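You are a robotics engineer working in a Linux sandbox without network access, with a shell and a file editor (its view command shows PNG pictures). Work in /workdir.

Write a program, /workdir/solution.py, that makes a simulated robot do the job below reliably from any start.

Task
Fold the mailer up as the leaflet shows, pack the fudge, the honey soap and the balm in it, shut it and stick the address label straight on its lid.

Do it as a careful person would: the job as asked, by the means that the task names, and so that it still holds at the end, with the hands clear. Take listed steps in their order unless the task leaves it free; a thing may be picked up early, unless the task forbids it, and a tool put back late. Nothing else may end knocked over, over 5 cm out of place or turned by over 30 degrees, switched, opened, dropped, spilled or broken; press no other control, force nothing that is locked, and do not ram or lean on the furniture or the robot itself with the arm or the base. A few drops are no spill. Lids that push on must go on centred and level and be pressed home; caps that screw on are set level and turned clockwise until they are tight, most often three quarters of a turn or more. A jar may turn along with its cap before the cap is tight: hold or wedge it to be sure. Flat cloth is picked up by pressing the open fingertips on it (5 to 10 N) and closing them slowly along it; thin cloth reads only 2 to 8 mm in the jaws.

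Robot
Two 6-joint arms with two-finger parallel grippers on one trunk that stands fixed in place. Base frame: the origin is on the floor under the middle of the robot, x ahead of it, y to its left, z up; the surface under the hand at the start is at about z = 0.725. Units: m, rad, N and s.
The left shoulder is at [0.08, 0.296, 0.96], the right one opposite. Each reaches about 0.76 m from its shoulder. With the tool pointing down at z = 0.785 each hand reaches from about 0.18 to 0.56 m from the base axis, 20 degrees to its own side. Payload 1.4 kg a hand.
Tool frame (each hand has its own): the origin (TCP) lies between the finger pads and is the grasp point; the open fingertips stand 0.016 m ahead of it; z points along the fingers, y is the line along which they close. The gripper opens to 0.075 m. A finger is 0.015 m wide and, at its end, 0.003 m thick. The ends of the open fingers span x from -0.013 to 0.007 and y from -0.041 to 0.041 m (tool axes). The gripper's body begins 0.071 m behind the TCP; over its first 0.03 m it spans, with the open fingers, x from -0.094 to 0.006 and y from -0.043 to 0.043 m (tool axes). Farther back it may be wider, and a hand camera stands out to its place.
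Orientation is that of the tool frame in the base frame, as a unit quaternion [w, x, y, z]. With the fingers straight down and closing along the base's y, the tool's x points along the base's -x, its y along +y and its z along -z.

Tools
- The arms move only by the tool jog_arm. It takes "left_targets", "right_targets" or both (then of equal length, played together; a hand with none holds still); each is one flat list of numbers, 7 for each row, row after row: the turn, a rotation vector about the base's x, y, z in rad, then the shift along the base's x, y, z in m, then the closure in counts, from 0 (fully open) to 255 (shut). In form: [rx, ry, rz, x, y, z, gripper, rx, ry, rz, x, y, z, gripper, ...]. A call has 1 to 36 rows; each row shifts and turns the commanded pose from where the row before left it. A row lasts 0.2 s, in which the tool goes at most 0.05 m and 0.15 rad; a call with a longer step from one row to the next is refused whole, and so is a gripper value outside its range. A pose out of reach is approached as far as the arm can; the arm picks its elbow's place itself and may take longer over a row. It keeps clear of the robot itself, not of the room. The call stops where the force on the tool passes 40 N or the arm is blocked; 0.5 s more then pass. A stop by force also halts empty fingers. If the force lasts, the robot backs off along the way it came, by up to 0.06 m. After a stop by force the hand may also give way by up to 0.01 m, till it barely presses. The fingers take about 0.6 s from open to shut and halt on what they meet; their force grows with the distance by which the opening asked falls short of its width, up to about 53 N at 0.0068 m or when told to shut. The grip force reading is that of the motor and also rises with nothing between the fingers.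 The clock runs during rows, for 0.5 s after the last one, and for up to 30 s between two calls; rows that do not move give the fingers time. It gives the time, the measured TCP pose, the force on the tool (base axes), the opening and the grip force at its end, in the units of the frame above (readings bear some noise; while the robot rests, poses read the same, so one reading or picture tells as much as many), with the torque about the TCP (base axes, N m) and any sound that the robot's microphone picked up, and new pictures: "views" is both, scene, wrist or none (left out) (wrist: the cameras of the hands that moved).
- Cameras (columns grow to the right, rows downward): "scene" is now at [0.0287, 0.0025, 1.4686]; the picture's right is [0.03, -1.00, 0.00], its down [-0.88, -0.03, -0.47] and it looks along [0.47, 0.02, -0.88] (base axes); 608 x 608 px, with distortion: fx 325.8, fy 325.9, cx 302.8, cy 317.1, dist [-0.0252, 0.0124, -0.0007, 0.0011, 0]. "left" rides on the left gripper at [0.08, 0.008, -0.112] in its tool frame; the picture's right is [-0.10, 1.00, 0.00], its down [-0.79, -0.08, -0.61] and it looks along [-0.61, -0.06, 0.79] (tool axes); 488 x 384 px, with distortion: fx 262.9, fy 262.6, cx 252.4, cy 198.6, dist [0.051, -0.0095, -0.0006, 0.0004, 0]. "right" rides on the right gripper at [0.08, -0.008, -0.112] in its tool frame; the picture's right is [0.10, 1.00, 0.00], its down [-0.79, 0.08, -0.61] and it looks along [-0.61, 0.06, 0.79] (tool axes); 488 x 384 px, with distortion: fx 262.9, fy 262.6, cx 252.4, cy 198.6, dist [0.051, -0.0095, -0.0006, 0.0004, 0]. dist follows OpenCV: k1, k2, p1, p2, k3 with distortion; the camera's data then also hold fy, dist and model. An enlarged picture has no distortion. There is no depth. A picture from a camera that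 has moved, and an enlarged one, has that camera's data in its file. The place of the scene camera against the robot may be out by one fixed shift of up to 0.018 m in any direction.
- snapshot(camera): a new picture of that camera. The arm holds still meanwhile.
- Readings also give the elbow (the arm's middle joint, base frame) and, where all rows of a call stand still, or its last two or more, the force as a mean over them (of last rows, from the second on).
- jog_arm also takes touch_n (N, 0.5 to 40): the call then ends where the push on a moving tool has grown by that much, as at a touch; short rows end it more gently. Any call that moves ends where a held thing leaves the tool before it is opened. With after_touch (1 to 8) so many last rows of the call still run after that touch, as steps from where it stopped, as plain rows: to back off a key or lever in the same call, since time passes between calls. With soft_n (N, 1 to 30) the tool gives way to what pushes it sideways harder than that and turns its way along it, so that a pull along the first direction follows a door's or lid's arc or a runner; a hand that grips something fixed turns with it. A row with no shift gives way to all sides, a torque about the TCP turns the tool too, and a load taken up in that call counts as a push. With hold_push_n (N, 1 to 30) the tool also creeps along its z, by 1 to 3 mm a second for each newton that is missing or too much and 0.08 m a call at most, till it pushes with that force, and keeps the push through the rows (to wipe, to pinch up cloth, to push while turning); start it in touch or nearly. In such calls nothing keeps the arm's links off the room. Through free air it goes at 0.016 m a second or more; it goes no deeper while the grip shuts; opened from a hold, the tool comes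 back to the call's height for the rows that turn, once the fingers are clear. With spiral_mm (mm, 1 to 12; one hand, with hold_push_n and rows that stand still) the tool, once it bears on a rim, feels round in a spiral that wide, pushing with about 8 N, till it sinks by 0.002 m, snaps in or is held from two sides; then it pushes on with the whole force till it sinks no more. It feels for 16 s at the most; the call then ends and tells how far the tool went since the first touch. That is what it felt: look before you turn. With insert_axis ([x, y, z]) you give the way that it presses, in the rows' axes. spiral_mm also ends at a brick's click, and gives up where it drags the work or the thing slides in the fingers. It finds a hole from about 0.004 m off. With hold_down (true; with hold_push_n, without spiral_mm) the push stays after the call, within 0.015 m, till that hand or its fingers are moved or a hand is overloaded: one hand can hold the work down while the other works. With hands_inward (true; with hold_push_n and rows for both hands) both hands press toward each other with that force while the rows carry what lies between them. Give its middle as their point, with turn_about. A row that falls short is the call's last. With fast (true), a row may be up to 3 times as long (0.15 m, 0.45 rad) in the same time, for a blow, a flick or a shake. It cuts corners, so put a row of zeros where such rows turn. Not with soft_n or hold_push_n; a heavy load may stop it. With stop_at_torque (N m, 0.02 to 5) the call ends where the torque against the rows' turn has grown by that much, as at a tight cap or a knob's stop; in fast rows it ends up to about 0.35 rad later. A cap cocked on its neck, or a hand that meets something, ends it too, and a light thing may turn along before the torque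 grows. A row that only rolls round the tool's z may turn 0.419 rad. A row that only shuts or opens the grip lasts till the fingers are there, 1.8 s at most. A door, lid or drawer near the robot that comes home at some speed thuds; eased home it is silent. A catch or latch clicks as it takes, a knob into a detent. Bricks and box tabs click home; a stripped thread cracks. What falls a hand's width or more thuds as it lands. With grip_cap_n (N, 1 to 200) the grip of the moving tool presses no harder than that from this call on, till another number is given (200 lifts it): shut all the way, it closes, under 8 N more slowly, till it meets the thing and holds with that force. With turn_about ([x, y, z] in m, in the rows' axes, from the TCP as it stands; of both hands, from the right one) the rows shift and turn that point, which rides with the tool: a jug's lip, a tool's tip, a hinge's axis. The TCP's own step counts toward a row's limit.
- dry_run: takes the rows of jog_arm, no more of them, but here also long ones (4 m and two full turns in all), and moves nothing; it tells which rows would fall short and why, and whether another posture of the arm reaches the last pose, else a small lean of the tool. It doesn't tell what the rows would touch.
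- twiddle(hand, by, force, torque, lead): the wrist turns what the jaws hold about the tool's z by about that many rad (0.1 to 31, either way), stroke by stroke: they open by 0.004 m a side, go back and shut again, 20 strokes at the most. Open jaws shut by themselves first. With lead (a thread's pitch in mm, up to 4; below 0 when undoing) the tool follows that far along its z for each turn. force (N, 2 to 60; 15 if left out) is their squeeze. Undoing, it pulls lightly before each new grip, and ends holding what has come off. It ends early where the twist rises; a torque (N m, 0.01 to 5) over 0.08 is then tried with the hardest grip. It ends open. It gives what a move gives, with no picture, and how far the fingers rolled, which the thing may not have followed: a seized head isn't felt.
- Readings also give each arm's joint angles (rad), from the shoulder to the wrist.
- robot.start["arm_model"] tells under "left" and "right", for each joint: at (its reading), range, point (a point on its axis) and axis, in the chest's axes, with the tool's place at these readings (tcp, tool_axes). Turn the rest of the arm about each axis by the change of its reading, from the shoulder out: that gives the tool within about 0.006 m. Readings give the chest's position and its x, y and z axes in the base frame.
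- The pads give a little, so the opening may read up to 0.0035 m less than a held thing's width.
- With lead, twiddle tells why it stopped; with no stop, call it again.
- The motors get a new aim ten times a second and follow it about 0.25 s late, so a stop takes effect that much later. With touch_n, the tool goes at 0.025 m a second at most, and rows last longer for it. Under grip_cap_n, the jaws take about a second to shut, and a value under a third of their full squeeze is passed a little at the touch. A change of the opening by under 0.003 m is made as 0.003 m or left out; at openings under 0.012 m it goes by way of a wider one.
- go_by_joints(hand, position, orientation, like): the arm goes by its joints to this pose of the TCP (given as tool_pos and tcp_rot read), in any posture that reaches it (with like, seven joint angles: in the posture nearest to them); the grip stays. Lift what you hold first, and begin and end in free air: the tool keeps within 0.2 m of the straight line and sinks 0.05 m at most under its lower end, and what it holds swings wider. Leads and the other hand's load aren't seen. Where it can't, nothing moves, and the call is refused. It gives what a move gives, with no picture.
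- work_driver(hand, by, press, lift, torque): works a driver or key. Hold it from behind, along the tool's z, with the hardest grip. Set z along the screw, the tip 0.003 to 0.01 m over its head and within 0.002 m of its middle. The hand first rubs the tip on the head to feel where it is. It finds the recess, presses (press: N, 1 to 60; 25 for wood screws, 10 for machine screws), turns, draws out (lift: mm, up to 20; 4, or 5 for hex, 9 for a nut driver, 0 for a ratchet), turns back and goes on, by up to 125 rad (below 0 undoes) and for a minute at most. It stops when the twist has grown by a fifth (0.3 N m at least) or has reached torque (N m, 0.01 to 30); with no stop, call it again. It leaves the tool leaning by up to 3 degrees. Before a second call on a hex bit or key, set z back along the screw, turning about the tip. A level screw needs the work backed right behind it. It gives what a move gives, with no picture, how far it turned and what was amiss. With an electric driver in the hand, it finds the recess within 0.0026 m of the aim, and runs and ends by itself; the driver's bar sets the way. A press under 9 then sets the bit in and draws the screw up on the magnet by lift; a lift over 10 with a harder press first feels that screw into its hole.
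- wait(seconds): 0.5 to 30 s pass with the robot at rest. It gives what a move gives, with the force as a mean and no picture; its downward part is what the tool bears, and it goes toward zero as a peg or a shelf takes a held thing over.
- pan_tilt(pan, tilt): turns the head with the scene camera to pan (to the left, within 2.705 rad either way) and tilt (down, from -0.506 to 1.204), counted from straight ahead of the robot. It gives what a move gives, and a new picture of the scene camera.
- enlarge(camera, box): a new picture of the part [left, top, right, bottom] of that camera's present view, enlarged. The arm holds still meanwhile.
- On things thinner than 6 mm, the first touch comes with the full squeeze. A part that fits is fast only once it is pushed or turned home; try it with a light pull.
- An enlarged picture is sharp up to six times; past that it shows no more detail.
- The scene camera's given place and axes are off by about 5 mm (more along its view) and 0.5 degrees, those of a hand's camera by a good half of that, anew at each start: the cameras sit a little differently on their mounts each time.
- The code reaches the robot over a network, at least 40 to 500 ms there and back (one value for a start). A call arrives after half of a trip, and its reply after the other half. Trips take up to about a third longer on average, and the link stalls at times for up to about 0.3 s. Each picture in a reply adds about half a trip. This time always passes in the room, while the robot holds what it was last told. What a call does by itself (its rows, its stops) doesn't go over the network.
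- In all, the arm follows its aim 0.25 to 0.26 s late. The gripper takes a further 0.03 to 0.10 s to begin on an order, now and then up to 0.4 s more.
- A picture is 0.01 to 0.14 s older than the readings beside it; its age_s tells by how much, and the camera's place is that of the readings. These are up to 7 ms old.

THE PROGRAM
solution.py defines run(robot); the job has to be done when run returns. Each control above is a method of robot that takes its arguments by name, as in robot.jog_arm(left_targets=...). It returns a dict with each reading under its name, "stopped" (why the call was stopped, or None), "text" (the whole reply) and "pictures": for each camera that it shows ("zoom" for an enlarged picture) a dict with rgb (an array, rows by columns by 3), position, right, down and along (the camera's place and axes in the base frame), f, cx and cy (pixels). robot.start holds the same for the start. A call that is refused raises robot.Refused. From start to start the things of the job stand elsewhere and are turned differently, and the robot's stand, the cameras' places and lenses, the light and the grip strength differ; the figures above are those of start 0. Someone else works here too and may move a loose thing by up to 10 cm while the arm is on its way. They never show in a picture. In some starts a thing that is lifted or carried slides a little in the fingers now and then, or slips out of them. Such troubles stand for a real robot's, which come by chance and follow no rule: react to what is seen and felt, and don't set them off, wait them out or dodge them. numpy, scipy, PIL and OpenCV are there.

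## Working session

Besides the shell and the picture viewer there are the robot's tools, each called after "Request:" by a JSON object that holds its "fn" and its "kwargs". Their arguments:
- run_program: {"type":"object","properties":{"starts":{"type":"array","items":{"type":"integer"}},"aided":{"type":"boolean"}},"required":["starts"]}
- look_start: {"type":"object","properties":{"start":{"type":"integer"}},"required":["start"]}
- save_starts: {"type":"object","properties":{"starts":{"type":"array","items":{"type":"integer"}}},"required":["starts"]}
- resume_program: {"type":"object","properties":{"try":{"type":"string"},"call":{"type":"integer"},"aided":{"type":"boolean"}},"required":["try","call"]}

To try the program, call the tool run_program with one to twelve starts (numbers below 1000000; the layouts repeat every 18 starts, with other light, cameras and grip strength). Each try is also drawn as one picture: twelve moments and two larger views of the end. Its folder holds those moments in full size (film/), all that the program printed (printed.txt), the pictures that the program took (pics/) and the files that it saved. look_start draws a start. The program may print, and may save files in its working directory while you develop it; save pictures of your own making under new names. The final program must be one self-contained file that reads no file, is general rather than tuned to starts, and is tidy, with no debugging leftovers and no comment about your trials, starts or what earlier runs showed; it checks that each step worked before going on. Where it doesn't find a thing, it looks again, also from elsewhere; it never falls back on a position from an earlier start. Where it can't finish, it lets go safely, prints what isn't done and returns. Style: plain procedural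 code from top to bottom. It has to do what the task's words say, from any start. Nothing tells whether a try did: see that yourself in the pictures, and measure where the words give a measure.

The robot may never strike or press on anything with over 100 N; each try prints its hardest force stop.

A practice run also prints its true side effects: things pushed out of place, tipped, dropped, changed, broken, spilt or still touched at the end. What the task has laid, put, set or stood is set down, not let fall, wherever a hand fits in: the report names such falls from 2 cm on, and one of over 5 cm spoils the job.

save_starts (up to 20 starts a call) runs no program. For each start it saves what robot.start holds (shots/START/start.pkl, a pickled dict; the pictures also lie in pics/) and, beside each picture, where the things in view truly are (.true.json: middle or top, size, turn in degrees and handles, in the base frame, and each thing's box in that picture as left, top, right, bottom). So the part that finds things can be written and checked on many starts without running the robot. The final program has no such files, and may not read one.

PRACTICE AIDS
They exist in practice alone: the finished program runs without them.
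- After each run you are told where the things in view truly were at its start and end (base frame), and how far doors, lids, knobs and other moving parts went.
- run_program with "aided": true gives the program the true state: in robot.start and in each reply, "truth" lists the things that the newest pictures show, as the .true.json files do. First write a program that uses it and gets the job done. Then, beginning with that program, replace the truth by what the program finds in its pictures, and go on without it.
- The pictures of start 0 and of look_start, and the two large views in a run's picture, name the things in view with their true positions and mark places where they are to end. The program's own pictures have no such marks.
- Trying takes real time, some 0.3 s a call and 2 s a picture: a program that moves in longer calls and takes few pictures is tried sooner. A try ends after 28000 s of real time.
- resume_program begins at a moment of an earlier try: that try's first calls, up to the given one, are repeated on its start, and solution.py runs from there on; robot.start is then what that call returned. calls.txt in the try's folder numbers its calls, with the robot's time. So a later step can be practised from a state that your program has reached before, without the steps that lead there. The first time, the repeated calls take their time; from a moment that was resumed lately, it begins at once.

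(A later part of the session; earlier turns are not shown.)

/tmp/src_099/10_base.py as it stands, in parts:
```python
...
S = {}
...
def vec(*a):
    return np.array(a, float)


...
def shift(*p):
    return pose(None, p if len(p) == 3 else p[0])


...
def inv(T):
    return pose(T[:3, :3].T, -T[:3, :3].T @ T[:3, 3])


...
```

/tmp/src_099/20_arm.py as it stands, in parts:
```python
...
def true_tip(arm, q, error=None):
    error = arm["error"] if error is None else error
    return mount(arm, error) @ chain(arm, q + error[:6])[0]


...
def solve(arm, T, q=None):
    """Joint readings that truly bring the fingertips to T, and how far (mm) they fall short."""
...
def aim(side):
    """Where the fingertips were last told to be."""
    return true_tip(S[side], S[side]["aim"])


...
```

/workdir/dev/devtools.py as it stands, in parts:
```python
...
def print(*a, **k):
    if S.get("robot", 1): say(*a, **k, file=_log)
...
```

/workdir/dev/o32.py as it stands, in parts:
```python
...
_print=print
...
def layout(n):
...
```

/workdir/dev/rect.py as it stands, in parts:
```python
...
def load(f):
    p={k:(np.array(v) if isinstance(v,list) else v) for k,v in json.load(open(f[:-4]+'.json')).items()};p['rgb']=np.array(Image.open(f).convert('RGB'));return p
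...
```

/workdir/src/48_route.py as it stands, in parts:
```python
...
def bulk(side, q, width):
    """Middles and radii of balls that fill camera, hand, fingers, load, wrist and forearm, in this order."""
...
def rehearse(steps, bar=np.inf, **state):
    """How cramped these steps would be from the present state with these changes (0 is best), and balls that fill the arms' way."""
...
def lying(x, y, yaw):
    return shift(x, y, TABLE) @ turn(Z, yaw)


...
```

```bash
cd /workdir && cat src/30_cam.py src/35_model.py src/45_track.py src/46_things.py
```

```text
# ---------------------------------------------------------------- cameras

def given_camera(picture):
    axes = np.stack([picture["right"], picture["down"], picture["along"]], 1)
    return pose(squared_up(axes), 1e3 * np.array(picture["position"]))


def view_of(picture, camera):
    """A picture with its lens, the best known pose of its camera and a measure of yellowness."""
    rgb = picture["rgb"][..., :3].astype(np.float32)
    view = {"rgb": rgb, "camera": camera, "f": vec(picture["f"], picture.get("fy") or picture["f"]),
            "centre": vec(picture["cx"], picture["cy"]), "dist": picture.get("dist"),
            "yellow": (np.minimum(rgb[..., 0], rgb[..., 1]) - rgb[..., 2]) / (rgb.sum(-1) + 20)}
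    if camera == "scene":
        view["pose"] = S["scene"] @ given_camera(picture)
    else:
        view["joints"] = joints(camera)
        view["pose"] = true_eye(S[camera], view["joints"])
    return view


def snapshot(camera):
    return view_of(S["robot"].snapshot(camera=camera)["pictures"][camera], camera)


def close_up(points, margin=10.0):
    """An enlarged scene picture that holds these points."""
    spots = project(S["overview"], points)
    middle, half = (spots.max(0) + spots.min(0)) / 2, max(51, (spots.max(0) - spots.min(0)).max() / 2 + margin)
    size = S["overview"]["rgb"].shape[0]
    half = min(half, size / 2 - 1)
    middle = np.clip(middle, half, size - 1 - half)
    box = [int(v) for v in (*(middle - half), *(middle + half))]
    return view_of(S["robot"].enlarge(camera="scene", box=box)["pictures"]["zoom"], "scene")


def project(view, points, camera_pose=None):
    c = apply(inv(view["pose"] if camera_pose is None else camera_pose), points)
    depth = np.maximum(c[..., 2], 1.0)
    x, y = c[..., 0] / depth, c[..., 1] / depth
    if view["dist"] is not None:
        k1, k2, p1, p2, k3 = view["dist"]
        r2 = np.minimum(x * x + y * y, 3.0)
        k = 1 + r2 * (k1 + r2 * (k2 + r2 * k3))
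        x, y = x * k + 2 * p1 * x * y + p2 * (r2 + 2 * x * x), y * k + p1 * (r2 + 2 * y * y) + 2 * p2 * x * y
    return np.stack([x, y], -1) * view["f"] + view["centre"]


def sample(image, spots, order=1):
    return map_coordinates(image, [spots[..., 1], spots[..., 0]], order=order, mode="constant")


def from_above(view, image, frame, xs, ys):
    """The image as it lies on the x-y plane of a frame: rows go with xs, columns with ys."""
    x, y = np.meshgrid(xs, ys, indexing="ij")
    spots = project(view, apply(frame, np.stack([x, y, 0 * x], -1))).astype(np.float32)
    return cv2.remap(image, spots[..., 0], spots[..., 1], cv2.INTER_LINEAR)


def unhidden(view):
    """1 where the picture shows the room, 0 at its rim and behind the shut fingers of its own hand."""
    mask = np.zeros(view["rgb"].shape[:2], np.uint8)
    mask[3:-3, 3:-3] = 1
    if view["camera"] != "scene":
        own = [(235, 148), (210, 200), (165, 250), (160, 275), (90, 285), (90, 384), (445, 384), (445, 285),
               (345, 270), (335, 240), (290, 195), (270, 148)]
        cv2.fillPoly(mask, [np.array(own)], 0)
    return mask


# ---------------------------------------------------------------- the mailer's panels and creases

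CARD = 3.0
HALF_PANELS = {  # parent, crease's axis, a point on it, outline of the left half or left panel on the flat blank
    "floor": (None, Y, (0, 0), [(-56.5, 0), (-56.5, 93.4), (56.5, 93.4), (56.5, 0)]),
    "front": ("floor", Y, (-56.5, 0), [(-108.2, 0), (-111.3, 7.4), (-118.7, 10.5), (-118.7, 90.3), (-56.5, 90.3), (-56.5, 0)]),
    "back": ("floor", -Y, (56.5, 0), [(56.5, 0), (56.5, 90.3), (119.06, 90.3), (119.06, 0)]),
    "lid": ("back", -Y, (119.06, 0), [(119.06, 0), (119.06, 83.6), (228.6, 83.6), (228.6, 0)]),
    "tuck": ("lid", -Y, (228.6, 0), [(228.6, 0), (228.6, 77.6), (266, 77.6), (275, 75.2), (282.8, 68), (286, 60), (286, 0)]),
    "front ear": ("front", X, (0, 89.85), [(-116.9, 89.85), (-115, 117.8), (-101.8, 142.3), (-63.6, 142.3), (-59.8, 138.6), (-59.8, 89.85)]),
    "back ear": ("back", X, (0, 89.85), [(59.8, 89.85), (59.8, 138.6), (63.6, 142.3), (101.8, 142.3), (115, 117.8), (116.9, 89.85)]),
    "wing": ("lid", X, (0, 82.1), [(122, 82.1), (126.6, 99.2), (133.8, 109.6), (143.9, 119), (156, 127.8), (169.2, 136.3),
                                   (203.8, 136.3), (223.2, 82.1)]),
    "outer": ("floor", X, (0, 93.4), [(-57.9, 93.4), (-57.9, 156.3), (57.9, 156.3), (57.9, 93.4)]),
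    "top": ("outer", X, (0, 156.3), [(-53.8, 156.3), (-53.8, 163.1), (53.8, 163.1), (53.8, 156.3)]),
    "inner": ("top", X, (0, 163.1), [(-53.6, 163.1), (-50.9, 224), (50.9, 224), (53.6, 163.1)]),
}


def build_panels():
    panels = {}
    for name, (parent, axis, (u, v), half) in HALF_PANELS.items():
        half = np.array(half, float)
        if v == 0:
            panels[name] = (parent, axis, vec(u, 0, CARD / 2), np.vstack([half, half[-2:0:-1] * [1, -1]]))
        for side in SIDES if v else ():
            above = parent if parent in panels else f"{side} {parent}"
            panels[f"{side} {name}"] = (above, SIGN[side] * axis, vec(0, SIGN[side] * v, CARD / 2), (half * [1, SIGN[side]])[::SIGN[side]])
    return panels


PANELS = build_panels()


def panel_pose(name, angles):
    """Carries points of a panel from the flat blank to their place in the mailer's frame."""
    parent, axis, point, _ = PANELS[name]
    return np.eye(4) if parent is None else panel_pose(parent, angles) @ turn(axis, angles.get(name, 0.0), point)


# ---------------------------------------------------------------- following the mailer as it is folded

def rim_samples(outline, spacing=5.0):
    """Points along a panel's outline on both faces, with the outline's direction at each."""
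    points, tangents = [], []
    for a, b in zip(outline, np.roll(outline, -1, 0)):
        count = int(np.linalg.norm(b - a) / spacing)
        for k in range(count):
            points += [(*(a + (b - a) * (k + 0.5) / count), w) for w in (0.0, CARD)]
            tangents += [(*unit(b - a), 0.0)] * 2
    return np.array(points), np.array(tangents)


RIMS = {name: rim_samples(panel[3]) for name, panel in PANELS.items()}


def corners(name, box, angles):
    outline = PANELS[name][3]
    return apply(box @ panel_pose(name, angles), [(*p, w) for w in (0.0, CARD) for p in outline])


def silhouette(view, box, angles):
    mask = np.zeros(view["yellow"].shape, np.uint8)
    for name in PANELS:
        hull = cv2.convexHull(np.clip(project(view, corners(name, box, angles)), -4000, 4000).astype(np.float32))
        cv2.fillConvexPoly(mask, np.round(hull * 16).astype(np.int32), 1, shift=4)
    return mask


def placed_rims(box, angles):
    poses = {name: box @ panel_pose(name, angles) for name in PANELS}
    points = np.vstack([apply(poses[name], RIMS[name][0]) for name in PANELS])
    tangents = np.vstack([RIMS[name][1] @ poses[name][:3, :3].T for name in PANELS])
    middles = np.vstack([[apply(poses[name], RIMS[name][0].mean(0))] * len(RIMS[name][0]) for name in PANELS])
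    return points, tangents, unit(points - middles)


def fit_mailer(view, box, angles, loose, reaches=(30, 20, 12, 8, 5, 3, 3)):
    """The pose, and the crease angles named in loose (with their spreads), that match the card's silhouette."""
    names = list(loose)
    spread = np.r_[20, 20, 8, [loose[name] for name in names]]

    def state(x):
        return box @ shift(x[0], x[1], 0) @ turn(Z, x[2]), {**angles, **{n: angles.get(n, 0.0) + d for n, d in zip(names, x[3:])}}

    x = np.zeros(len(spread))
    for reach in reaches:
        points, tangents, outward = placed_rims(*state(x))
        spots, across, found = find_edges(view, points, outward, tangents, reach)
        model = project(view, points)
        rim = (sample(silhouette(view, *state(x)), model + 2.0 * across, 0) == 0) & (sample(unhidden(view), model, 0) == 1)
        found &= rim

        def miss(x):
            return ((project(view, placed_rims(*state(x))[0][found]) - spots[found]) * across[found]).sum(1)

        for _ in range(2):
            scale = max(0.7, (reach - 2) / 4)
            weight = 0.4 / scale / np.sqrt(1 + (miss(x) / scale) ** 2)
            x, _ = gauss_newton(lambda x: np.r_[weight * miss(x), x / spread], x, np.full(len(x), 0.01), 1)
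    return state(x)


def mismatch(view, box, angles):
    """Card that is seen outside the model's silhouette and table that is seen inside it, as a share of the silhouette."""
    shape, rim = silhouette(view, box, angles), np.ones((7, 7), np.uint8)
    card = (view["yellow"] > 0.2) & (cv2.dilate(shape, rim) == 0) & on_table(view)
    return (card.sum() + (colour(view, "teal")[cv2.erode(shape, rim) == 1] > 0.5).sum()) / max(1, shape.sum())


def on_table(view):
    """The pixels that show the table or what stands before it, but for the leaflet."""
    mask = np.zeros(view["yellow"].shape, np.uint8)
    table = np.c_[S["table"][:, 0], np.full(len(S["table"]), TABLE)]
    for points, value in ((table, 1), (S["things"].get("leaflet"), 0)):
        if points is not None:
            hull = cv2.convexHull(np.clip(project(view, points), -4000, 4000).astype(np.int32))
            cv2.fillConvexPoly(mask, hull, value)
            cv2.polylines(mask, [hull], True, 0, 25)
    return mask == 1


def search_mailer(view):
    """Where the mailer's present shape lies, after it has been moved a long way."""
    xs, best = np.arange(-420, 421, 4.0), (-np.inf, None)
    card = ((view["yellow"] > 0.2) & on_table(view)) - (colour(view, "teal") > 0.5).astype(np.float32)
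    frame = shift(S["box"][:3, 3])
    flat = np.pad(from_above(view, card, frame, xs, xs), 40)
    for angle in range(-45, 46, 5):
        shape = from_above(view, silhouette(view, S["box"] @ turn(Z, angle), S["angles"]).astype(np.float32), frame, xs, xs)
        score = cv2.matchTemplate(flat, shape, cv2.TM_CCORR)
        i, j = np.unravel_index(score.argmax(), score.shape)
        best = max(best, (score[i, j], shift(4.0 * (i - 40), 4.0 * (j - 40), 0) @ S["box"] @ turn(Z, angle)), key=lambda found: found[0])
    return best[1]


def look_at_mailer(*others, **loose):
    """Updates the mailer's pose and creases from the scene camera. Where they fit badly, the other sets of angles are tried too."""
    if not S["robot"]:
        return mind(S["box"])

    def fitted(box, angles):
        spreads = {name: 8.0 for name, angle in angles.items() if angle and name not in S["firm"]}
        box, angles = fit_mailer(view, box, angles, {**spreads, **loose})
        return mismatch(view, box, angles), box, angles

    for search in (False, True):
        if search:
            S["box"] = search_mailer(snapshot("scene"))
        view = close_up(np.vstack([corners(name, S["box"], S["angles"]) for name in PANELS]), 16)
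        best = fitted(S["box"], S["angles"])
        if best[0] > 0.004:
            best = min([best] + [fitted(best[1], {**S["angles"], **other}) for other in others], key=lambda found: found[0])
        print("   look", round(best[0], 4), search)  #D
        if best[0] < 0.06:
            break
    _, S["box"], S["angles"] = best
    if best[0] > 0.01: overlay("look%d" % S["robot"].n, view)  #D


# ---------------------------------------------------------------- finding the other things

THINGS = {  # colour, length, width, height of the top face, thickness of what has that colour
    "fudge": ("purple", 89, 47, 18, 18), "soap": ("green", 68, 43, 18, 18), "balm": ("white", 43, 43, 18, 0), "label": ("white", 85, 60, 75, 0)}
GRID = np.arange(100, 901, 2.0), np.arange(-700, 701, 2.0)


def colour(view, name):
    """How much (0 to 1) each pixel has this colour. White is judged against the table's brightness."""
    if name not in view:
        r, g, b = np.log(cv2.GaussianBlur(view["rgb"], (0, 0), 0.6) + 4).transpose(2, 0, 1)
        red, blue = r - g, b - g
        teal = np.minimum(-red - 0.15, blue + 0.2) / 0.1
        dim = np.median(r[teal > 0.5]) if np.mean(teal > 0.5) > 0.02 else np.percentile(r, 20)
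        view.update(purple=(np.minimum(red + 0.15, blue) - 0.1) / 0.12, green=(np.minimum(-red, -blue) - 0.08) / 0.15, teal=teal,
                    white=np.minimum((r - dim - 0.45) / 0.45, (0.38 - np.maximum(np.abs(red), np.abs(blue))) / 0.15))
    return np.clip(view[name], 0, 1)


def shape_of(name):
    _, length, width, top, thick = THINGS[name]
    around = np.radians(np.arange(0, 360, 15))
    outline = np.c_[np.cos(around), np.sin(around)] if length == width else np.array([(1, 1), (1, -1), (-1, -1), (-1, 1)])
    return np.array([(*p, w) for p in outline * (length / 2, width / 2) for w in (top, top - thick)])


def contrast(view, image, points, band):
    """How much more of the colour lies just inside the outline of these points than just outside it."""
    hull = cv2.convexHull(project(view, points).astype(np.float32))[:, 0]
    sides = np.roll(hull, -1, 0) - hull
    lengths = np.linalg.norm(sides, axis=1) + 1e-6
    spots = (hull + sides * np.linspace(0.08, 0.92, 9)[:, None, None, None]
             + (sides[:, ::-1] * (1, -1) / lengths[:, None]) * band * vec(-1, -0.4, 0.4, 1)[:, None, None])
    return np.nan_to_num(vec(0.5, 0.5, -0.5, -0.5) @ sample(image, spots)).mean(0) @ lengths / lengths.sum()


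def fit_thing(view, name, T, steps=(8, 4, 2, 1, 0.4)):
    """Shifts and turns a thing from T till its outline matches; gives the quality of the match and the pose.

    A hand's camera is near enough to tell its distance as well.
    """
    shape, image = shape_of(name), colour(view, THINGS[name][0])
    scale = np.linalg.norm(np.diff(project(view, apply(T, [(0, 0, 18), (0, 1, 18)])), axis=0))
    for step in steps:
        def rated(T):
            return contrast(view, image, apply(T, shape), max(1.5, 1.5 * step * scale, 1.5 * scale)), T

        axes = [X, Y] + [unit(apply(inv(T), view["pose"][:3, 3]) - shape.mean(0))] * (view["camera"] != "scene" and step < 4)
        tries = [shift(s * step * axis) for s in (1, -1) for axis in axes] + [turn(Z, s * 1.5 * step) for s in (1, -1) if name != "balm"]
        best = max((rated(T @ turn(Z, a)) for a in range(0, 180 if step == 8 and name != "balm" else 1, 15)), key=lambda found: found[0])
        while (better := max((rated(best[1] @ D) for D in tries), key=lambda found: found[0]))[0] > best[0] + 1e-4:
            best = better
        T = best[1]
    return best


def spot_thing(view, name):
    """The best match for a thing anywhere in a picture; None where there is none."""
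    tint, length, width, top, _ = THINGS[name]
    image = colour(view, tint)
    r = np.hypot(*np.meshgrid(*[np.arange(-70, 71, 2.0)] * 2))
    inner, outer = r < width / 2, np.abs(r - np.hypot(length, width * (length != width)) / 2 - 11) < 5
    flat = from_above(view, image, shift(0, 0, TABLE + top), *GRID)
    score = cv2.filter2D(flat, -1, (inner / inner.sum() - outer / outer.sum()).astype(np.float32))
    found = []
    while len(found) < 3 and score.max() > 0.3:
        i, j = np.unravel_index(score.argmax(), score.shape)
        found.append(fit_thing(view, name, shift(GRID[0][i], GRID[1][j], TABLE)))
        cv2.circle(score, (int(j), int(i)), 25, 0, -1)
    quality, T = max(found, key=lambda found: found[0], default=(0, None))
    return T if quality > 0.5 else None


def outlines(view, image):
    """Convex outlines on the table of the patches that have a colour, the largest first."""
    flat = from_above(view, image, shift(0, 0, TABLE), *GRID)
    flat = cv2.morphologyEx((flat > 0.5).astype(np.uint8), cv2.MORPH_OPEN, np.ones((5, 5), np.uint8))
    patches = sorted(cv2.findContours(flat, cv2.RETR_EXTERNAL, cv2.CHAIN_APPROX_SIMPLE)[0], key=cv2.contourArea, reverse=True)
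    return [np.c_[GRID[0][p[:, 0, 1]], GRID[1][p[:, 0, 0]]].astype(np.float32) for p in patches if cv2.contourArea(p) > 1500]


def survey_table(view):
    """Notes the part of the table that is in sight and the leaflet that stands on it."""
    S["table"] = cv2.convexHull(np.vstack(outlines(view, colour(view, "teal"))))
    for patch in outlines(view, colour(view, "white")):
        if abs(patch[:, 1].mean()) < 400 and patch[:, 0].mean() > 550:
            hull = cv2.approxPolyDP(cv2.convexHull(patch), 6, True)[:, 0]
            a, b = max(zip(hull, np.roll(hull, -1, 0)), key=lambda e: abs(e[0][1] - e[1][1]) - 1.5 * (e[0][0] + e[1][0]))
            foot = shift(*(a + b) / 2, TABLE) @ turn(Z, wrap(np.degrees(np.arctan2(*(b - a)[::-1])) - 90, 180))
            S["things"]["leaflet"] = block(foot @ turn(Y, 12), 0, np.linalg.norm(b - a), 280)
            return
```

```bash
cd /workdir && cat dev/s3.py | cut -c1-220 | head -50; cat dev/o34.py | cut -c1-220; cat dev/o32.py | cut -c1-220; cat dev/build.py; cat dev/a.py dev/r.py; cat dev/g.sh
```

```text
Q=[('back', [0.2818, 1.1153, 1.0635, 0.7685, 1.223, 0.3243], 0.0, [0.5616, 0.8689, 1.6367, 0.0815, 1.4986, -0.1159], 0.0), ('back', [0.3185, 1.0736, 0.9596, 0.9276, 1.3086, 0.3432], 0.0, [0.5616, 0.8689, 1.6367, 0.0815, 
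C=[('back', 'left', [0.0529, 0.6593, 2.2648, -0.8689, 0.3076, 0.0954], 0.0), ('back', 'left', [-0.0336, 1.4252, 0.8537, 1.4999, 0.3947, -0.6759], 0.0), ('back', 'left', [-0.0552, 1.214, 1.2794, 1.2593, 0.3869, -0.6476], 

def rows(side, Ts, w):
    T0, out = S[side]["sent"], []
    for T in Ts:
        T = T @ shift(0, 0, -TIP)
        out += [*map(float, rotvec(T[:3, :3] @ T0[:3, :3].T)), *map(float, (T[:3, 3] - T0[:3, 3]) / 1e3), float(255 * (1 - w / OPEN))]; T0 = T
    return out
def run(robot):
    S.update(robot=robot, reply=robot.start, clicks=0, **{side: read_arm(robot.start, side) for side in SIDES})
    move({side: [(park_pose(side), 0.0)] for side in SIDES}, speed=220)
    res = []
    for name, ql, wl, qr, wr in Q:
        L, R = true_tip(S["left"], vec(*ql)), true_tip(S["right"], vec(*qr))
        Rs = [shift(0, d, 0) @ R for d in np.arange(-70, 61, 4.0)]
        try: t = robot.dry_run(left_targets=rows("left", [L] * len(Rs), wl), right_targets=rows("right", Rs, wr))["text"]
        except robot.Refused as e: t = "REFUSED " + str(e)
        res.append(("pair", name, ql, wl, qr, wr, t))
    for name, side, q, w in C:
        T = true_tip(S[side], vec(*q)); Ts = [shift(d, 0, 0) @ T for d in np.arange(40, -91, -4.0)]
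        try: t = robot.dry_run(**{side + "_targets": rows(side, Ts, w)})["text"]
        except robot.Refused as e: t = "REFUSED " + str(e)
        res.append(("one", name, side, q, w, t))
    pickle.dump(res, open("res.pkl", "wb"))
exec(open('/workdir/dev/o32.py').read().split('if __name__=="__main__":\n    layout')[0])
layout(0); S["things"]={}
P=[];B=[]
_mime=mime
def mime(paths):
    for side,path in paths.items():
        for item in path:
            _mime({side:[item]})
            a=apart(side,S[side]["aim"],S[side]["width"])
            if a<45: P.append((cur,a,S["left"]["aim"],S["left"]["width"],S["right"]["aim"],S["right"]["width"]))
            if ease(side,S[side]["aim"])<25: B.append((cur,side,S[side]["aim"],S[side]["width"]))
for cur,(steps,A) in STAGES.items():
    for p in [(330,-10,0)]*(cur=="back")+[(390,10,0),(420,70,14),(370,-30,-10)]*(cur!="back"):
        rehearse(steps,box=lying(*p),angles=A)
import collections,random
for k in STAGES: print(k,len([p for p in P if p[0]==k]),sorted(round(p[1]) for p in P if p[0]==k)[:12],len([b for b in B if b[0]==k]))
random.seed(1)
Q=[]
for k in STAGES:
    L=[p for p in P if p[0]==k]; Q+=random.sample(L,min(len(L),22))
C=[]
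for k in STAGES:
    L=[p for p in B if p[0]==k]; C+=random.sample(L,min(len(L),12))
open('dev/s3.py','w').write("Q=%r\nC=%r\n"%([(p[0],p[2].round(4).tolist(),float(p[3]),p[4].round(4).tolist(),float(p[5])) for p in Q],[(b[0],b[1],b[2].round(4).tolist(),float(b[3])) for b in C])+'''
def rows(side, Ts, w):
    T0, out = S[side]["sent"], []
    for T in Ts:
        T = T @ shift(0, 0, -TIP)
        out += [*map(float, rotvec(T[:3, :3] @ T0[:3, :3].T)), *map(float, (T[:3, 3] - T0[:3, 3]) / 1e3), float(255 * (1 - w / OPEN))]; T0 = T
    return out
def run(robot):
    S.update(robot=robot, reply=robot.start, clicks=0, **{side: read_arm(robot.start, side) for side in SIDES})
    move({side: [(park_pose(side), 0.0)] for side in SIDES}, speed=220)
    res = []
    for name, ql, wl, qr, wr in Q:
        L, R = true_tip(S["left"], vec(*ql)), true_tip(S["right"], vec(*qr))
        Rs = [shift(0, d, 0) @ R for d in np.arange(-70, 61, 4.0)]
        try: t = robot.dry_run(left_targets=rows("left", [L] * len(Rs), wl), right_targets=rows("right", Rs, wr))["text"]
        except robot.Refused as e: t = "REFUSED " + str(e)
        res.append(("pair", name, ql, wl, qr, wr, t))
    for name, side, q, w in C:
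        T = true_tip(S[side], vec(*q)); Ts = [shift(d, 0, 0) @ T for d in np.arange(40, -91, -4.0)]
        try: t = robot.dry_run(**{side + "_targets": rows(side, Ts, w)})["text"]
        except robot.Refused as e: t = "REFUSED " + str(e)
        res.append(("one", name, side, q, w, t))
    pickle.dump(res, open("res.pkl", "wb"))
''')
print(len(Q),len(C))
exec(open('/workdir/dev/o24.py').read().split('if __name__')[0])
import traceback,time
DEBUG,WHY=1,[]
def truth(*a,**k):pass
st=show=photo=lab=goods=truth
_print=print
def print(*a,**k):
    if S.get("robot",1): _print(*a,**k)
def layout(n):
    s=pickle.load(open(f'/workdir/shots/{n}/start.pkl','rb'))
    S.clear(); S.update(robot=1,reply=s,scene=np.eye(4),angles={},firm=set(),things={},seen={},clicks=0,**{sd:read_arm(s,sd) for sd in SIDES})
    for sd in SIDES: S[sd]["aim"]=posture(sd,park_pose(sd))
    survey_table(view_of(s["pictures"]["scene"],"scene"))
    t=things(n); l=t['address label']; T=shift(*1e3*np.array(l['centre'][:2]),TABLE)@turn(Z,l['yaw']+90)
    S["things"].update(feeder=block(T @ shift(39, 0, 0), 116, 120, 75), label=block(T @ shift(-30, 0, 66), 25, 60, 9)); S["seen"]["label"]=T
    S["box"]=lying(*1e3*np.array(t['mailer']['centre'][:2]),t['mailer']['yaw']+90)
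    return t
A1={"back":80.,"lid":-25.,"left wing":28.}
A2={**A1,"front":82.,"back":66.}
A3={**A2,"right front ear":88.,"right back ear":88.}
A4={**A3,"left front ear":88.,"left back ear":88.,"front":88.,"back":88.,**{f"left {n}":90. for n in("outer","top","inner")}}
A5={**A4,**{f"right {n}":90. for n in("outer","top","inner")}}
A6={**A5,"lid":-20.,"tuck":78.}
A7={**A6,"right wing":93.,"lid":-15.}
A8={**A7,"left wing":93.}
STAGES={"back":(back_wall_steps,{}),"front":(raise_front_wall,A1),"rears":(right_ear_steps,A2),"lside":(left_side_steps,A3),"rside":(right_side_steps,A4),
 "pack":(over_tray,A5),"tuck":(tuck_steps,A5),"rwing":(lambda:wing_steps("right"),A6),"lwing":(lambda:wing_steps("left"),A7),"shut":(lid_steps,A8)}
if __name__=="__main__":
    layout(0); S["things"]={}; S["table"]=np.array([[[0,-900]],[[1000,-900]],[[1000,900]],[[0,900]]],np.float32)
    out={}
    for name in sys.argv[1:]:
        steps,A=STAGES[name]; t0=time.time()
        for p in itertools.product(range(280,461,20),range(-60,181,30),(-30,-15,0,15,30)):
            c,sw=rehearse(steps,80,box=lying(*p),angles=A)
            if c<80: out[p]=(c,np.vstack(sw).astype(np.float32))
        pickle.dump(out,open(f'/tmp/map_{name}.pkl','wb')); print(name,len(out),time.time()-t0); out={}
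#!/usr/bin/env python3
"""build.py EXPERIMENT [RUN MARK]  -> solution.py"""
import os,sys,glob,pickle,zlib,base64
src=''.join(open(f).read() for f in sorted(glob.glob('/workdir/src/*.py')))
if sys.argv[1]=='final': open('/workdir/solution.py','w').write(''.join(l for l in src.splitlines(True) if not l.rstrip().endswith('#D')));sys.exit()
src+=open('/workdir/dev/devtools.py').read()
if len(sys.argv)>2:
    B=[]
    for run,mark in zip(sys.argv[2::2],sys.argv[3::2]):
        d=glob.glob(f'/workdir/runs/{run}*')[0]
        b=open(f'{d}/state_{mark}.pkl','rb').read();B.append(base64.b64encode(zlib.compress(b)));print('resume',d.split('/')[-1],'call',pickle.loads(b)[0])
    src+='STATE=%r\n'%B
src+='V=%s\n'%os.environ.get('V','None')
src+=open(f'/workdir/dev/{sys.argv[1]}.py').read()
compile(src,'s','exec')
open('/workdir/solution.py','w').write(src)
def run(robot):
    robot = Counting(robot, 0)
    robot.truth.update({t["name"]: t for t in robot.start.get("truth", [])})
    begin(robot)
    drive(None, *(V or ()))
def run(robot):
    restore(robot)
    drive(S["at"], *(V or ()))
#!/bin/bash
# g.sh RUN [PATTERN] : digest of logs
for d in $(ls -d /workdir/runs/$1*); do echo "== $(basename $d)"; grep -E "${2:-FAILED|MARK|place|stop|SHORT|Error}" $d/log.txt | cut -c1-${3:-200}; grep -A12 Traceback $d/printed.txt | tail -6 | cut -c1-200; done
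```

```bash
cd /workdir && python - <<'E'
import pickle
r=pickle.load(open('runs/102_start0/res.pkl','rb'))
print(len(r))
import collections,re
c=collections.Counter()
for it in r:
    t=it[-1]
    c[(it[0],re.sub(r'[\d.]+','N',t)[:260])]+=1
for k,v in c.most_common(20): print(v,k)
E
cat dev/devtools.py | cut -c1-200
```

```text
177
62 ('pair', 'every row is in reach')
50 ('one', 'every row is in reach')
18 ('one', "left hand would fall short: row N, N, N, N, N, N, N, N, N, N, N, N, N (row N: the arm would meet the robot's body; short by N m and N rad; no clear posture reaches the last pose from here; it does with the tool turned by [N, N, N] rad about the base axes)")
5 ('pair', 'right hand would fall short: row N, N, N, N (row N: the arm would meet the other arm; short by N m and N rad; another posture of the arm reaches the last pose)')
4 ('pair', 'right hand would fall short: row N, N, N, N, N, N (row N: the arm would meet the other arm; short by N m and N rad; another posture of the arm reaches the last pose)')
3 ('pair', 'right hand would fall short: row N, N, N (row N: the arm would meet the other arm; short by N m and N rad; another posture of the arm reaches the last pose)')
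3 ('one', "right hand would fall short: row N, N, N, N, N, N, N, N, N, N, N, N, N, N (row N: the arm would meet the robot's body; short by N m and N rad; no clear posture reaches the last pose from here; it does with the tool turned by [-N, N, N] rad about the base axes)")
3 ('one', "right hand would fall short: row N, N, N, N, N, N, N, N, N, N, N, N, N, N, N, N, N, N, N, N, N (row N: the arm would meet the robot's body; short by N m and N rad; no clear posture reaches the last pose from here; it does with the tool turned by [N, N, N] rad ")
2 ('one', "right hand would fall short: row N, N, N, N, N, N, N, N, N, N, N, N, N, N, N, N, N (row N: the arm would meet the robot's body; short by N m and N rad; no clear posture reaches the last pose from here)")
2 ('one', "right hand would fall short: row N, N, N, N, N, N, N, N, N, N, N, N, N (row N: the arm would meet the robot's body; short by N m and N rad; no clear posture reaches the last pose from here)")
2 ('one', "right hand would fall short: row N, N, N, N, N, N, N, N, N, N, N, N, N, N, N, N (row N: the arm would meet the robot's body; short by N m and N rad; no clear posture reaches the last pose from here)")
2 ('one', "right hand would fall short: row N, N, N, N, N, N, N, N, N, N, N, N, N, N, N (row N: the arm would meet the robot's body; short by N m and N rad; no clear posture reaches the last pose from here; it does with the tool turned by [-N, N, N] rad about the base ax")
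2 ('one', "right hand would fall short: row N, N (row N: the arm would meet the robot's body; short by N m and N rad; no clear posture reaches the last pose from here; it does with the tool turned by [-N, N, N] rad about the base axes)")
1 ('pair', 'right hand would fall short: row N (row N: the arm would meet the other arm; short by N m and N rad; another posture of the arm reaches the last pose)')
1 ('pair', 'right hand would fall short: row N, N, N, N, N, N, N, N (row N: the arm would meet the other arm; short by N m and N rad; another posture of the arm reaches the last pose)')
1 ('pair', 'right hand would fall short: row N, N, N, N, N (row N: the arm would meet the other arm; short by N m and N rad; another posture of the arm reaches the last pose)')
1 ('one', 'left hand would fall short: row N, N, N, N, N, N (row N: joint N at its end (N is at the shoulder); short by N m and N rad; another posture of the arm reaches the last pose)')
1 ('one', "right hand would fall short: row N, N, N, N, N, N, N, N (row N: the arm would meet the robot's body; short by N m and N rad; no clear posture reaches the last pose from here; it does with the tool turned by [-N, N, -N] rad about the base axes)")
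1 ('one', "right hand would fall short: row N, N, N, N, N, N, N, N, N, N, N, N, N, N (row N: the arm would meet the robot's body; short by N m and N rad; no clear posture reaches the last pose from here)")
1 ('one', "right hand would fall short: row N, N, N, N, N, N, N, N, N, N (row N: the arm would meet the robot's body; short by N m and N rad; no clear posture reaches the last pose from here)")


# ---------------------------------------------------------------- DEV ONLY
import pickle, base64, zlib, traceback, time
DEBUG, WHY, LOOK = 1, [], False
np.set_printoptions(precision=1, suppress=True, linewidth=220)
_log, say = open("log.txt", "w", buffering=1), print
def print(*a, **k):
    if S.get("robot", 1): say(*a, **k, file=_log)
class Counting:
    def __init__(self, robot, n): self.r, self.n, self.start, self.Refused, self.truth = robot, n, robot.start, robot.Refused, {}
    def __getattr__(self, name):
        def f(**kw):
            self.n += 1
            out = getattr(self.r, name)(**kw)
            if out.get("truth"): self.truth.update({t["name"]: t for t in out["truth"]}); self.fresh = {t["name"]: t for t in out["truth"]}
            if out.get("stopped"): print("   [stop]", self.n, str(out["stopped"])[:150])
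            for k, v in out.items():
                if "out of reach" in k: print("   [SHORT]", self.n, k[:5], v[:150])
            if name in ("jog_arm", "wait"):
                for line in out["text"].split("\n"):
                    if not re.match(r"t:|left[_ ]|right[_ ]|chest|head pan|stops so far|stopped|truth|picture", line) and line.strip(): print("   [note]", self.n, line[:160])
            return out
        return f
def mark(name):
    st = {k: v for k, v in S.items() if k != "robot"}
    st["reply"] = {k: v for k, v in st["reply"].items() if k != "pictures"}
    st["overview"] = dict(st["overview"], rgb=np.zeros((608, 608, 0)), yellow=None, purple=None, green=None, teal=None, white=None)
    pickle.dump((S["robot"].n, st), open(f"state_{name}.pkl", "wb"))
    print("MARK", name, "call", S["robot"].n, "t", S["reply"]["t"])
def restore(robot):
    n, st = min((pickle.loads(zlib.decompress(base64.b64decode(b))) for b in STATE),
                key=lambda s: np.abs(np.subtract(s[1]["reply"]["left_joint angles"], robot.start["left_joint angles"])).sum() + abs(s[1]["reply"]["t"] - robot.start["t"]))
    S.clear(); S.update(st); S["robot"] = Counting(robot, n)
    S.setdefault("things", {}); S.setdefault("firm", set())
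    for sd in SIDES: S[sd].setdefault("load", []); S[sd].setdefault("lost", False)
SHORT = {"front wall": "F", "back wall": "B", "lid": "L", "tuck flap": "T", "front ear": "fe", "back ear": "be", "outer wall": "o", "wall top": "t", "inner wall": "i", "lid wing": "w"}
def truth(tag="", look=None):
    if not S["robot"]: return
    if LOOK if look is None else look:
        close_up(apply(S["box"], [(-130, -200, 0), (-130, 200, 0), (200, 200, 150), (200, -200, 150)]))
    out = []
    for n, t in sorted(getattr(S["robot"], "fresh", {}).items()):
        if "now" in t:
            n = n[7:]; pre = ""
            for sd in SIDES:
                if n.startswith(sd): pre = sd[0].upper(); n = n[len(sd) + 1:]
            if abs(t["now"]) > 0.6: out.append(f"{pre}{SHORT.get(n, n)}={t['now']:.0f}")
        elif n == "mailer": out.insert(0, f"box{[round(1e3 * c) for c in t['centre']]},{t['yaw']:.0f},{t['tilt']}")
    F = getattr(S["robot"], "fresh", {})
    for sd in SIDES:
        a = [F.get(f"mailer {sd} {k}", {}).get("now") for k in ("outer wall", "wall top", "inner wall")]
        if None not in a and a[2] > 60 and f"{sd} inner" not in S["firm"]:
            p = apply(panel_pose("left inner", dict(zip(("left outer", "left top", "left inner"), a))), (0, 227, 1.5)); out.append(f"TAB{a} {p[1]:.2f} {p[2]:.2f}")
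    print("T", S["robot"].n, tag, " ".join(out))
def rep(side, tag=""):
    B = inv(S["box"])
    print(" ", S["robot"].n, tag, side, "tip", (B @ tip(side))[:3, 3], "aim", (B @ aim(side))[:3, 3], "F", B[:3, :3] @ force(side), "w", round(opening(side), 1))

def show(tag=""):
    B = S["box"]
    print("  SEEN", tag, B[:2, 3], round(heading(B), 1), " ".join("".join(w[0] for w in k.split()) + f"={v:.0f}" for k, v in S["angles"].items() if abs(v) > 0.5 and k not in S["firm"]))
def overlay(name, view=None):
    view = view or close_up(np.vstack([corners(n, S["box"], S["angles"]) for n in PANELS]), 12)
    im = view["rgb"].astype(np.uint8).copy()
    for n in PANELS:
        c = project(view, corners(n, S["box"], S["angles"])); k = len(c) // 2
        cv2.polylines(im, [np.round(c[k:] * 16).astype(np.int32)], True, (255, 0, 0), 1, cv2.LINE_AA, 4)
    cv2.imwrite(name + ".png", im[..., ::-1])
def photo(name, camera=None):
    if not S["robot"]: return
    v = snapshot(camera) if camera else close_up(apply(S["box"], [(-130, -170, 0), (-130, 170, 0), (120, 170, 150), (120, -170, 150)]))
    cv2.imwrite(name + ".png", v["rgb"].astype(np.uint8)[..., ::-1])
def side_hand(p, az, el, spin=0): return hand(p, -az, 0, -(90 - el)) @ turn(Z, spin)
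def st(t, *sides):
    if not S["robot"]: return
    B = inv(S["box"])
    print("  ", t, *[f"{s[0].upper()} {(B @ tip(s))[:3, 3]} aim{(B @ aim(s))[:3, 3]} F{B[:3, :3] @ force(s)} w{opening(s):.1f}" for s in sides], end=" "); truth()
def wz(name, side, box=(190, 110, 310, 200)):
    im = S["robot"].enlarge(camera=side, box=list(box))["pictures"]["zoom"]["rgb"]
    cv2.imwrite(name + ".png", im[..., :3][..., ::-1])
def zoom(name, *pts, margin=10):
    v = close_up(apply(S["box"], pts), margin)
    cv2.imwrite(name + ".png", v["rgb"].astype(np.uint8)[..., ::-1])
def true_pose(t):
    return shift(1e3 * np.array(t["centre"])) @ turn(Z, t["yaw"])
def goods(tag):
    T = S["robot"].truth
    if "mailer" not in T: return
    B = inv(shift(0, 0, -1.5) @ true_pose(T["mailer"]) @ turn(Z, 90))
    if tag == "held": print("     tip", (inv(S["box"]) @ tip("left"))[:3, 3], end="")
    print("   G", tag, *[f"{k} {(B @ true_pose(T[k]))[:3, 3]} {wrap(heading(B @ true_pose(T[k])), 180):.0f} t{T[k]['tilt']}" for k in ("fudge", "honey soap", "balm") if k in T])
def lab(tag):
    v = close_up(apply(tip("right") if tag in ("around", "lifted") else label_spot(), [(80, 80, 60), (-80, -80, 60), (80, -80, -20), (-80, 80, -20)]))
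    cv2.imwrite("lab_" + tag + ".png", v["rgb"].astype(np.uint8)[..., ::-1])
    T = S["robot"].truth; t = T.get("address label")
    if t: B = inv(shift(0, 0, -1.5) @ true_pose(T["mailer"]) @ turn(Z, 90)) @ true_pose(t) @ turn(Z, 90)
    print("   LAB", S["robot"].n, tag, force("right"), round(opening("right"), 1), t and (B[:3, 3], round(heading(B)), t["tilt"], t["foot_top_z"]))
def drive(first=None, last=None, tries=1):
    names = [n for n, _ in JOB]
    for name, step in JOB[names.index(first) + 1 if first else 0:names.index(last) + 1 if last else None]:
        t0 = time.process_time()
        for k in range(tries):
            try:
                step(); break
            except (Failed, S["robot"].Refused) as why:
                print("FAILED", name, why); say("FAILED", name, str(why)[:100]); truth(look=True); photo("failed_" + name + str(k))
                if k == tries - 1: return
                retreat(); look_at_mailer()
        S["at"] = name; print("cpu", round(time.process_time() - t0, 1), end=" "); mark(name)
    say("ALL DONE")
```

```bash
cd /workdir && cat > dev/o35.py <<'E'
exec(open('/workdir/dev/o32.py').read().split('if __name__=="__main__":\n    layout')[0])
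layout(0); S["things"]={}
r=pickle.load(open('/workdir/runs/102_start0/res.pkl','rb'))
def pair(ql,wl,qr,wr):
    (p,r1),(p2,r2)=bulk("left",ql,wl),bulk("right",qr,wr)
    D=np.linalg.norm(p[:,None]-p2,axis=2)-r1[:,None]-r2
    i,j=np.unravel_index(D.argmin(),D.shape); return D.min(),i,j
for it in r:
    t=it[-1]
    m=re.search(r"row ([\d, ]+)\(row (\d+): ([^;]*)",t)
    if it[0]=="pair":
        _,name,ql,wl,qr,wr,_=it; ql=vec(*ql); qr=vec(*qr); R=true_tip(S["right"],qr)
        ds=np.arange(-70,61,4.0)
        k=int(m[2])-1 if m else len(ds)-1
        q=solve(S["right"],shift(0,ds[k],0)@R,qr)[0]
        a=pair(ql,wl,q,wr)
        print(name,"SHORT" if m else "ok",k,round(a[0]),a[1:], m[3][:40] if m else "")
E
python dev/o35.py | sort | awk '{k=$1" "$2; a[k]=a[k]" "$4"("$5$6} END{for(k in a) print k, a[k]}' | sed 's/np.int64//g' | cut -c1-900 | sort
```

```text
back ok  -1(((1),(11)) -1(((1),(11)) -2(((1),(16)) 0(((1),(11)) 1(((1),(16)) 10(((1),(10)) 11(((1),(10)) 2(((1),(11)) 2(((1),(11)) 3(((1),(11)) 3(((1),(16)) 4(((1),(11)) 4(((1),(16)) 5(((1),(11))
front ok  -1(((33),(4)) -1(((38),(33)) -5(((1),(30)) -6(((33),(4)) 12(((33),(4)) 13(((1),(28)) 13(((1),(30)) 15(((33),(4)) 16(((33),(4)) 17(((33),(4)) 2(((33),(4)) 26(((33),(4)) 33(((33),(4)) 39(((33),(4)) 40(((1),(1)) 41(((1),(1)) 50(((1),(1)) 50(((33),(4)) 6(((33),(4)) 6(((38),(33)) 9(((33),(4)) 9(((33),(4))
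lside SHORT  13(((14),(11)) 4(((14),(11)) 4(((14),(11)) 4(((14),(11)) 0(((14),(11)) -5(((14),(11)) -5(((14),(11)) -5(((14),(11)) 6(((13),(10)) 6(((7),(10)) -4(((14),(11)) -4(((14),(11)) -4(((14),(11)) -12(((14),(11))
lside ok  -5(((1),(32)) -5(((4),(10)) -5(((4),(10)) 1(((4),(10))
rside SHORT  5(((1),(33))
shut ok  -10(((30),(10)) -11(((30),(10)) -11(((4),(10)) -12(((1),(10)) -13(((1),(10)) -14(((1),(10)) -14(((1),(10)) -15(((28),(10)) -16(((28),(10)) -17(((1),(10)) -17(((28),(10)) -2(((30),(10)) -5(((1),(10)) -5(((30),(10)) -7(((1),(10)) -7(((28),(10)) -7(((28),(10)) -7(((30),(10)) -8(((28),(10)) 10(((1),(10)) 19(((1),(10)) 2(((30),(10))
```

```bash
cd /workdir && grep -n "SHORT" runs/100_start*/log.txt runs/101*/log.txt | cut -c1-260 | head -30
```

```text
runs/100_start0/log.txt:297:   [SHORT] 595 right row 9 (row 9: the arm would meet the other arm; short by 0.007 m and 0.035 rad)
runs/100_start2/log.txt:230:   [SHORT] 506 right row 3 (row 3: the arm would meet the other arm; short by 0.01 m and 0.0 rad)
runs/100_start2/log.txt:234:   [SHORT] 509 right row 1 (row 1: the arm would meet the other arm; short by 0.008 m and 0.017 rad)
runs/100_start2/log.txt:236:   [SHORT] 510 right row 1 (row 1: the arm would meet the other arm; short by 0.012 m and 0.017 rad)
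runs/101_start7/log.txt:28:   [SHORT] 323 left  row 1 (row 1: the arm can't take that pose from this posture; short by 0.0 m and 0.087 rad)
```

```bash
cd /workdir && sed -n 215,245p runs/100_start2/log.txt | cut -c1-230; ls runs/100_start2 runs/100_start2/film | head -60; sed -n 500,512p runs/100_start2/calls.txt | cut -c1-300
```

```text
   down L [ 7.7 46.1 12.4] aim[ 7.  46.  11.5] F[-1.2  2.6  0. ] w47.5 T 489  box[414, 57, 726],-80,0 B=89 F=89 Lbe=90 Lfe=90 Li=88 Lw=25 Lo=90 Lt=91 L=-24 Ri=87
   detour left (0, 0, 60) (0, 1) 19 19
   look 0.0001 False
   inside balm 0.78 [ 8.  47.9] 0
   G balm fudge [  3.  -46.2  12.5] 0 t0 honey soap [ 5.3  1.1 12.5] 1 t0 balm [ 8.5 48.3 12.5] 10 t0
cpu 2.1 MARK balm call 494 t 821.5
  place tuck_steps [383.4   2.9   0. ] 0.8 30 [(1, ['travel', 'go', 'move', 'mime'], 6, 4)]
   look 0.0 False
   wall L [-34.2  91.   42.1] aim[-44.5  94.5  34.8] F[ 0.7 -1.2 10.1] w9.2 T 499  box[414, 56, 726],-80,0 B=89 F=89 Lbe=90 Lfe=90 Li=90 Lw=25 Lo=90 Lt=91 L=-24 Rfe=90
  SEEN  [410.1  53. ] 11.2 lw=29 l=-24
   around R [112.  -34.9 194.9] aim[113.3 -35.  193.7] F[-0.4 -0.7  0.5] w58.7 T 501  box[414, 55, 726],-80,0 F=89 Lbe=90 Lfe=90 Li=90 Lw=25 Lo=90 Lt=91 L=-24 T=-1
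   pinched R [109.  -34.5 194.6] aim[113.3 -35.  193.7] F[-3.6 -1.6  0.2] w2.9 T 502  box[416, 56, 726],-80,0 F=89 Lbe=90 Lfe=90 Li=90 Lw=25 Lo=90 Lt=91 L=-28 T=41
   45 R [ 97.8 -33.9 196.7] aim[ 96.  -36.1 194.7] F[5.6 1.7 3.2] w2.9 T 503  box[416, 56, 726],-80,0 F=89 Lbe=90 Lfe=90 Li=90 Lw=25 Lo=90 Lt=91 L=-25 T=45
   65 R [ 84.2 -34.3 192.5] aim[ 80.3 -37.6 187.4] F[3.4 2.  3. ] w2.9 T 504  box[416, 56, 726],-80,0 F=89 Lbe=90 Lfe=90 Li=90 Lw=25 Lo=90 Lt=91 L=-23 T=62
   88 R [ 78.6 -35.6 180.7] aim[ 74.7 -38.  172.4] F[ 1.3 -0.1  2.3] w2.7 T 505  box[416, 56, 726],-80,0 F=89 Lbe=90 Lfe=90 Li=90 Lw=25 Lo=90 Lt=91 L=-25 T=86
   [SHORT] 506 right row 3 (row 3: the arm would meet the other arm; short by 0.01 m and 0.0 rad)
   open R [ 72.1 -34.9 178.6] aim[ 72.1 -34.9 178.6] F[-1.5 -1.6  0.7] w40.2 T 506  box[416, 56, 726],-80,0 F=89 Lbe=90 Lfe=90 Li=90 Lw=25 Lo=90 Lt=91 L=-23 T=64
   90 R [ 42.6 -32.9 175.8] aim[ 38.4 -35.  168.8] F[-0.9 -1.6  2. ] w40.4 T 507  box[416, 56, 726],-80,0 F=89 Lbe=90 Lfe=90 Li=90 Lw=25 Lo=90 Lt=91 L=-14 T=68
   104 R [ 40.3 -32.9 167.4] aim[ 31.1 -37.2 151.1] F[ 0.7 -1.4  6.2] w40.4 T 508  box[416, 56, 726],-80,0 F=89 Lbe=90 Lfe=90 Li=90 Lw=25 Lo=90 Lt=91 L=-15 T=81
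   [SHORT] 509 right row 1 (row 1: the arm would meet the other arm; short by 0.008 m and 0.017 rad)
   116 R [ 40.3 -33.2 166.5] aim[ 40.3 -33.2 166.5] F[ 2.7 -1.1  5.3] w40.4 T 509  box[416, 56, 726],-80,0 F=89 Lbe=90 Lfe=90 Li=90 Lw=25 Lo=90 Lt=91 L=-15 T=83
   [SHORT] 510 right row 1 (row 1: the arm would meet the other arm; short by 0.012 m and 0.017 rad)
   124 R [ 40.3 -33.2 166.5] aim[ 40.3 -33.2 166.5] F[ 1.7 -0.3  5.4] w40.4 T 510  box[416, 56, 726],-80,0 F=90 Lbe=90 Lfe=90 Li=90 Lw=25 Lo=90 Lt=91 L=-15 T=83
   look 0.0099 False
  SEEN  [411.4  53. ] 11.4 lw=22 l=-23
T 515  box[416, 55, 726],-80,0 B=91 F=90 Lbe=90 Lfe=90 Li=89 Lw=25 Lo=90 Lt=91 L=-18 Rfe=90
   look 0.0105 False
cpu 2.0 MARK tuck call 520 t 872.5
  place <lambda> [371.4  32.9   0. ] 2.2 34 [(1, ['travel', 'go', 'move', 'mime'], 6, 4)]
   look 0.0069 False
  SEEN  [371.2  33.3] 0.0 lw=18 l=-20
runs/100_start2:
calls.txt
failed_shut0.png
film
film.png
log.txt
look407.png
look520.png
pics
printed.txt
solution.py
state_back.pkl
state_balm.pkl
state_calibrate.pkl
state_front.pkl
state_fudge.pkl
state_lside.pkl
state_lwing.pkl
state_ready.pkl
state_rears.pkl
state_rside.pkl
state_rwing.pkl
state_second.pkl
state_soap.pkl
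state_topack.pkl
state_tuck.pkl
under.png

runs/100_start2/film:
00_0s.png
01_11s.png
02_66s.png
03_117s.png
04_166s.png
05_265s.png
06_369s.png
07_570s.png
08_668s.png
09_758s.png
10_930s.png
11_1034s.png
500 836.2 s jog_arm
501 837.6 s jog_arm
502 844.5 s jog_arm
503 845.7 s jog_arm
504 846.9 s jog_arm
505 848.2 s jog_arm
506 849.4 s jog_arm
507 850.8 s jog_arm
508 852.0 s jog_arm
509 852.7 s jog_arm
510 853.5 s jog_arm
511 858.1 s wait
512 860.1 s jog_arm
```

```bash
cd /workdir && cat > dev/o36.py <<'E'
exec(open('/workdir/dev/o32.py').read().split('if __name__=="__main__":\n    layout')[0])
n,stt=pickle.load(open('/workdir/runs/100_start2/state_balm.pkl','rb'))
S.clear(); S.update(stt); S["robot"]=1
def pair(ql,wl,qr,wr):
    (p,r1),(p2,r2)=bulk("left",ql,wl),bulk("right",qr,wr)
    D=np.linalg.norm(p[:,None]-p2,axis=2)-r1[:,None]-r2
    i,j=np.unravel_index(D.argmin(),D.shape); return round(D.min()),i,j,p[i].round(),p2[j].round()
_mime=mime
def mime(paths):
    for side,path in paths.items():
        for item in path:
            _mime({side:[item]})
            _print(side,(inv(S["box"])@aim(side))[:3,3].round(),pair(S["left"]["aim"],S["left"]["width"],S["right"]["aim"],S["right"]["width"]))
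rehearse(tuck_steps,box=lying(410,53,11.2))
E
python dev/o36.py 2>&1 | sed 's/np.int64//g;s/array//g' | cut -c1-200
```

```text
left [-33.  89. 142.] (446, (35), (40), ([ 297.,  140., 1116.]), ([ 134., -349., 1215.]))
left [-33.  89.  42.] (470, (36), (40), ([ 269.,  157., 1054.]), ([ 134., -349., 1215.]))
left [-33.  89.  42.] (470, (36), (40), ([ 269.,  157., 1054.]), ([ 134., -349., 1215.]))
left [-33.  89.  42.] (470, (36), (40), ([ 269.,  157., 1054.]), ([ 134., -349., 1215.]))
right [100. -68. 242.] (135, (10), (19), ([411.,  96., 884.]), ([497.,  -3., 962.]))
right [114. -35. 194.] (97, (10), (20), ([411.,  96., 884.]), ([499.,  29., 928.]))
right [114. -35. 194.] (119, (10), (20), ([411.,  96., 884.]), ([528.,  34., 935.]))
right [ 93. -35. 196.] (105, (10), (20), ([411.,  96., 884.]), ([506.,  30., 937.]))
right [ 82. -35. 190.] (69, (15), (12), ([319., 123., 945.]), ([392.,  46., 981.]))
right [ 78. -35. 178.] (49, (14), (12), ([333., 126., 920.]), ([370.,  43., 927.]))
right [ 67. -35. 172.] (50, (14), (12), ([333., 126., 920.]), ([365.,  42., 942.]))
right [ 49. -35. 180.] (47, (15), (12), ([319., 123., 945.]), ([349.,  39., 950.]))
right [ 38. -35. 169.] (46, (15), (12), ([319., 123., 945.]), ([338.,  37., 939.]))
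right [ 36. -35. 158.] (47, (15), (12), ([319., 123., 945.]), ([335.,  36., 928.]))
right [ 35. -35. 148.] (47, (14), (12), ([333., 126., 920.]), ([334.,  36., 918.]))
right [ 36. -35. 142.] (47, (14), (12), ([333., 126., 920.]), ([335.,  37., 912.]))
right [ 37. -35. 165.] (46, (15), (12), ([319., 123., 945.]), ([336.,  37., 935.]))
right [ 50. -35. 185.] (47, (15), (12), ([319., 123., 945.]), ([349.,  39., 955.]))
right [ 11. -68. 218.] (88, (15), (12), ([319., 123., 945.]), ([317.,  -1., 987.]))
right [-211. -501.  255.] (470, (36), (40), ([ 269.,  157., 1054.]), ([ 134., -349., 1215.]))
left [-33.  89.  42.] (470, (36), (40), ([ 269.,  157., 1054.]), ([ 134., -349., 1215.]))
left [-33.  89.  42.] (470, (36), (40), ([ 269.,  157., 1054.]), ([ 134., -349., 1215.]))
left [-68.  89. 103.] (441, (35), (40), ([ 265.,  134., 1078.]), ([ 134., -349., 1215.]))
left [-25. 440. 255.] (631, (40), (40), ([ 154.,  360., 1208.]), ([ 134., -349., 1215.]))
```

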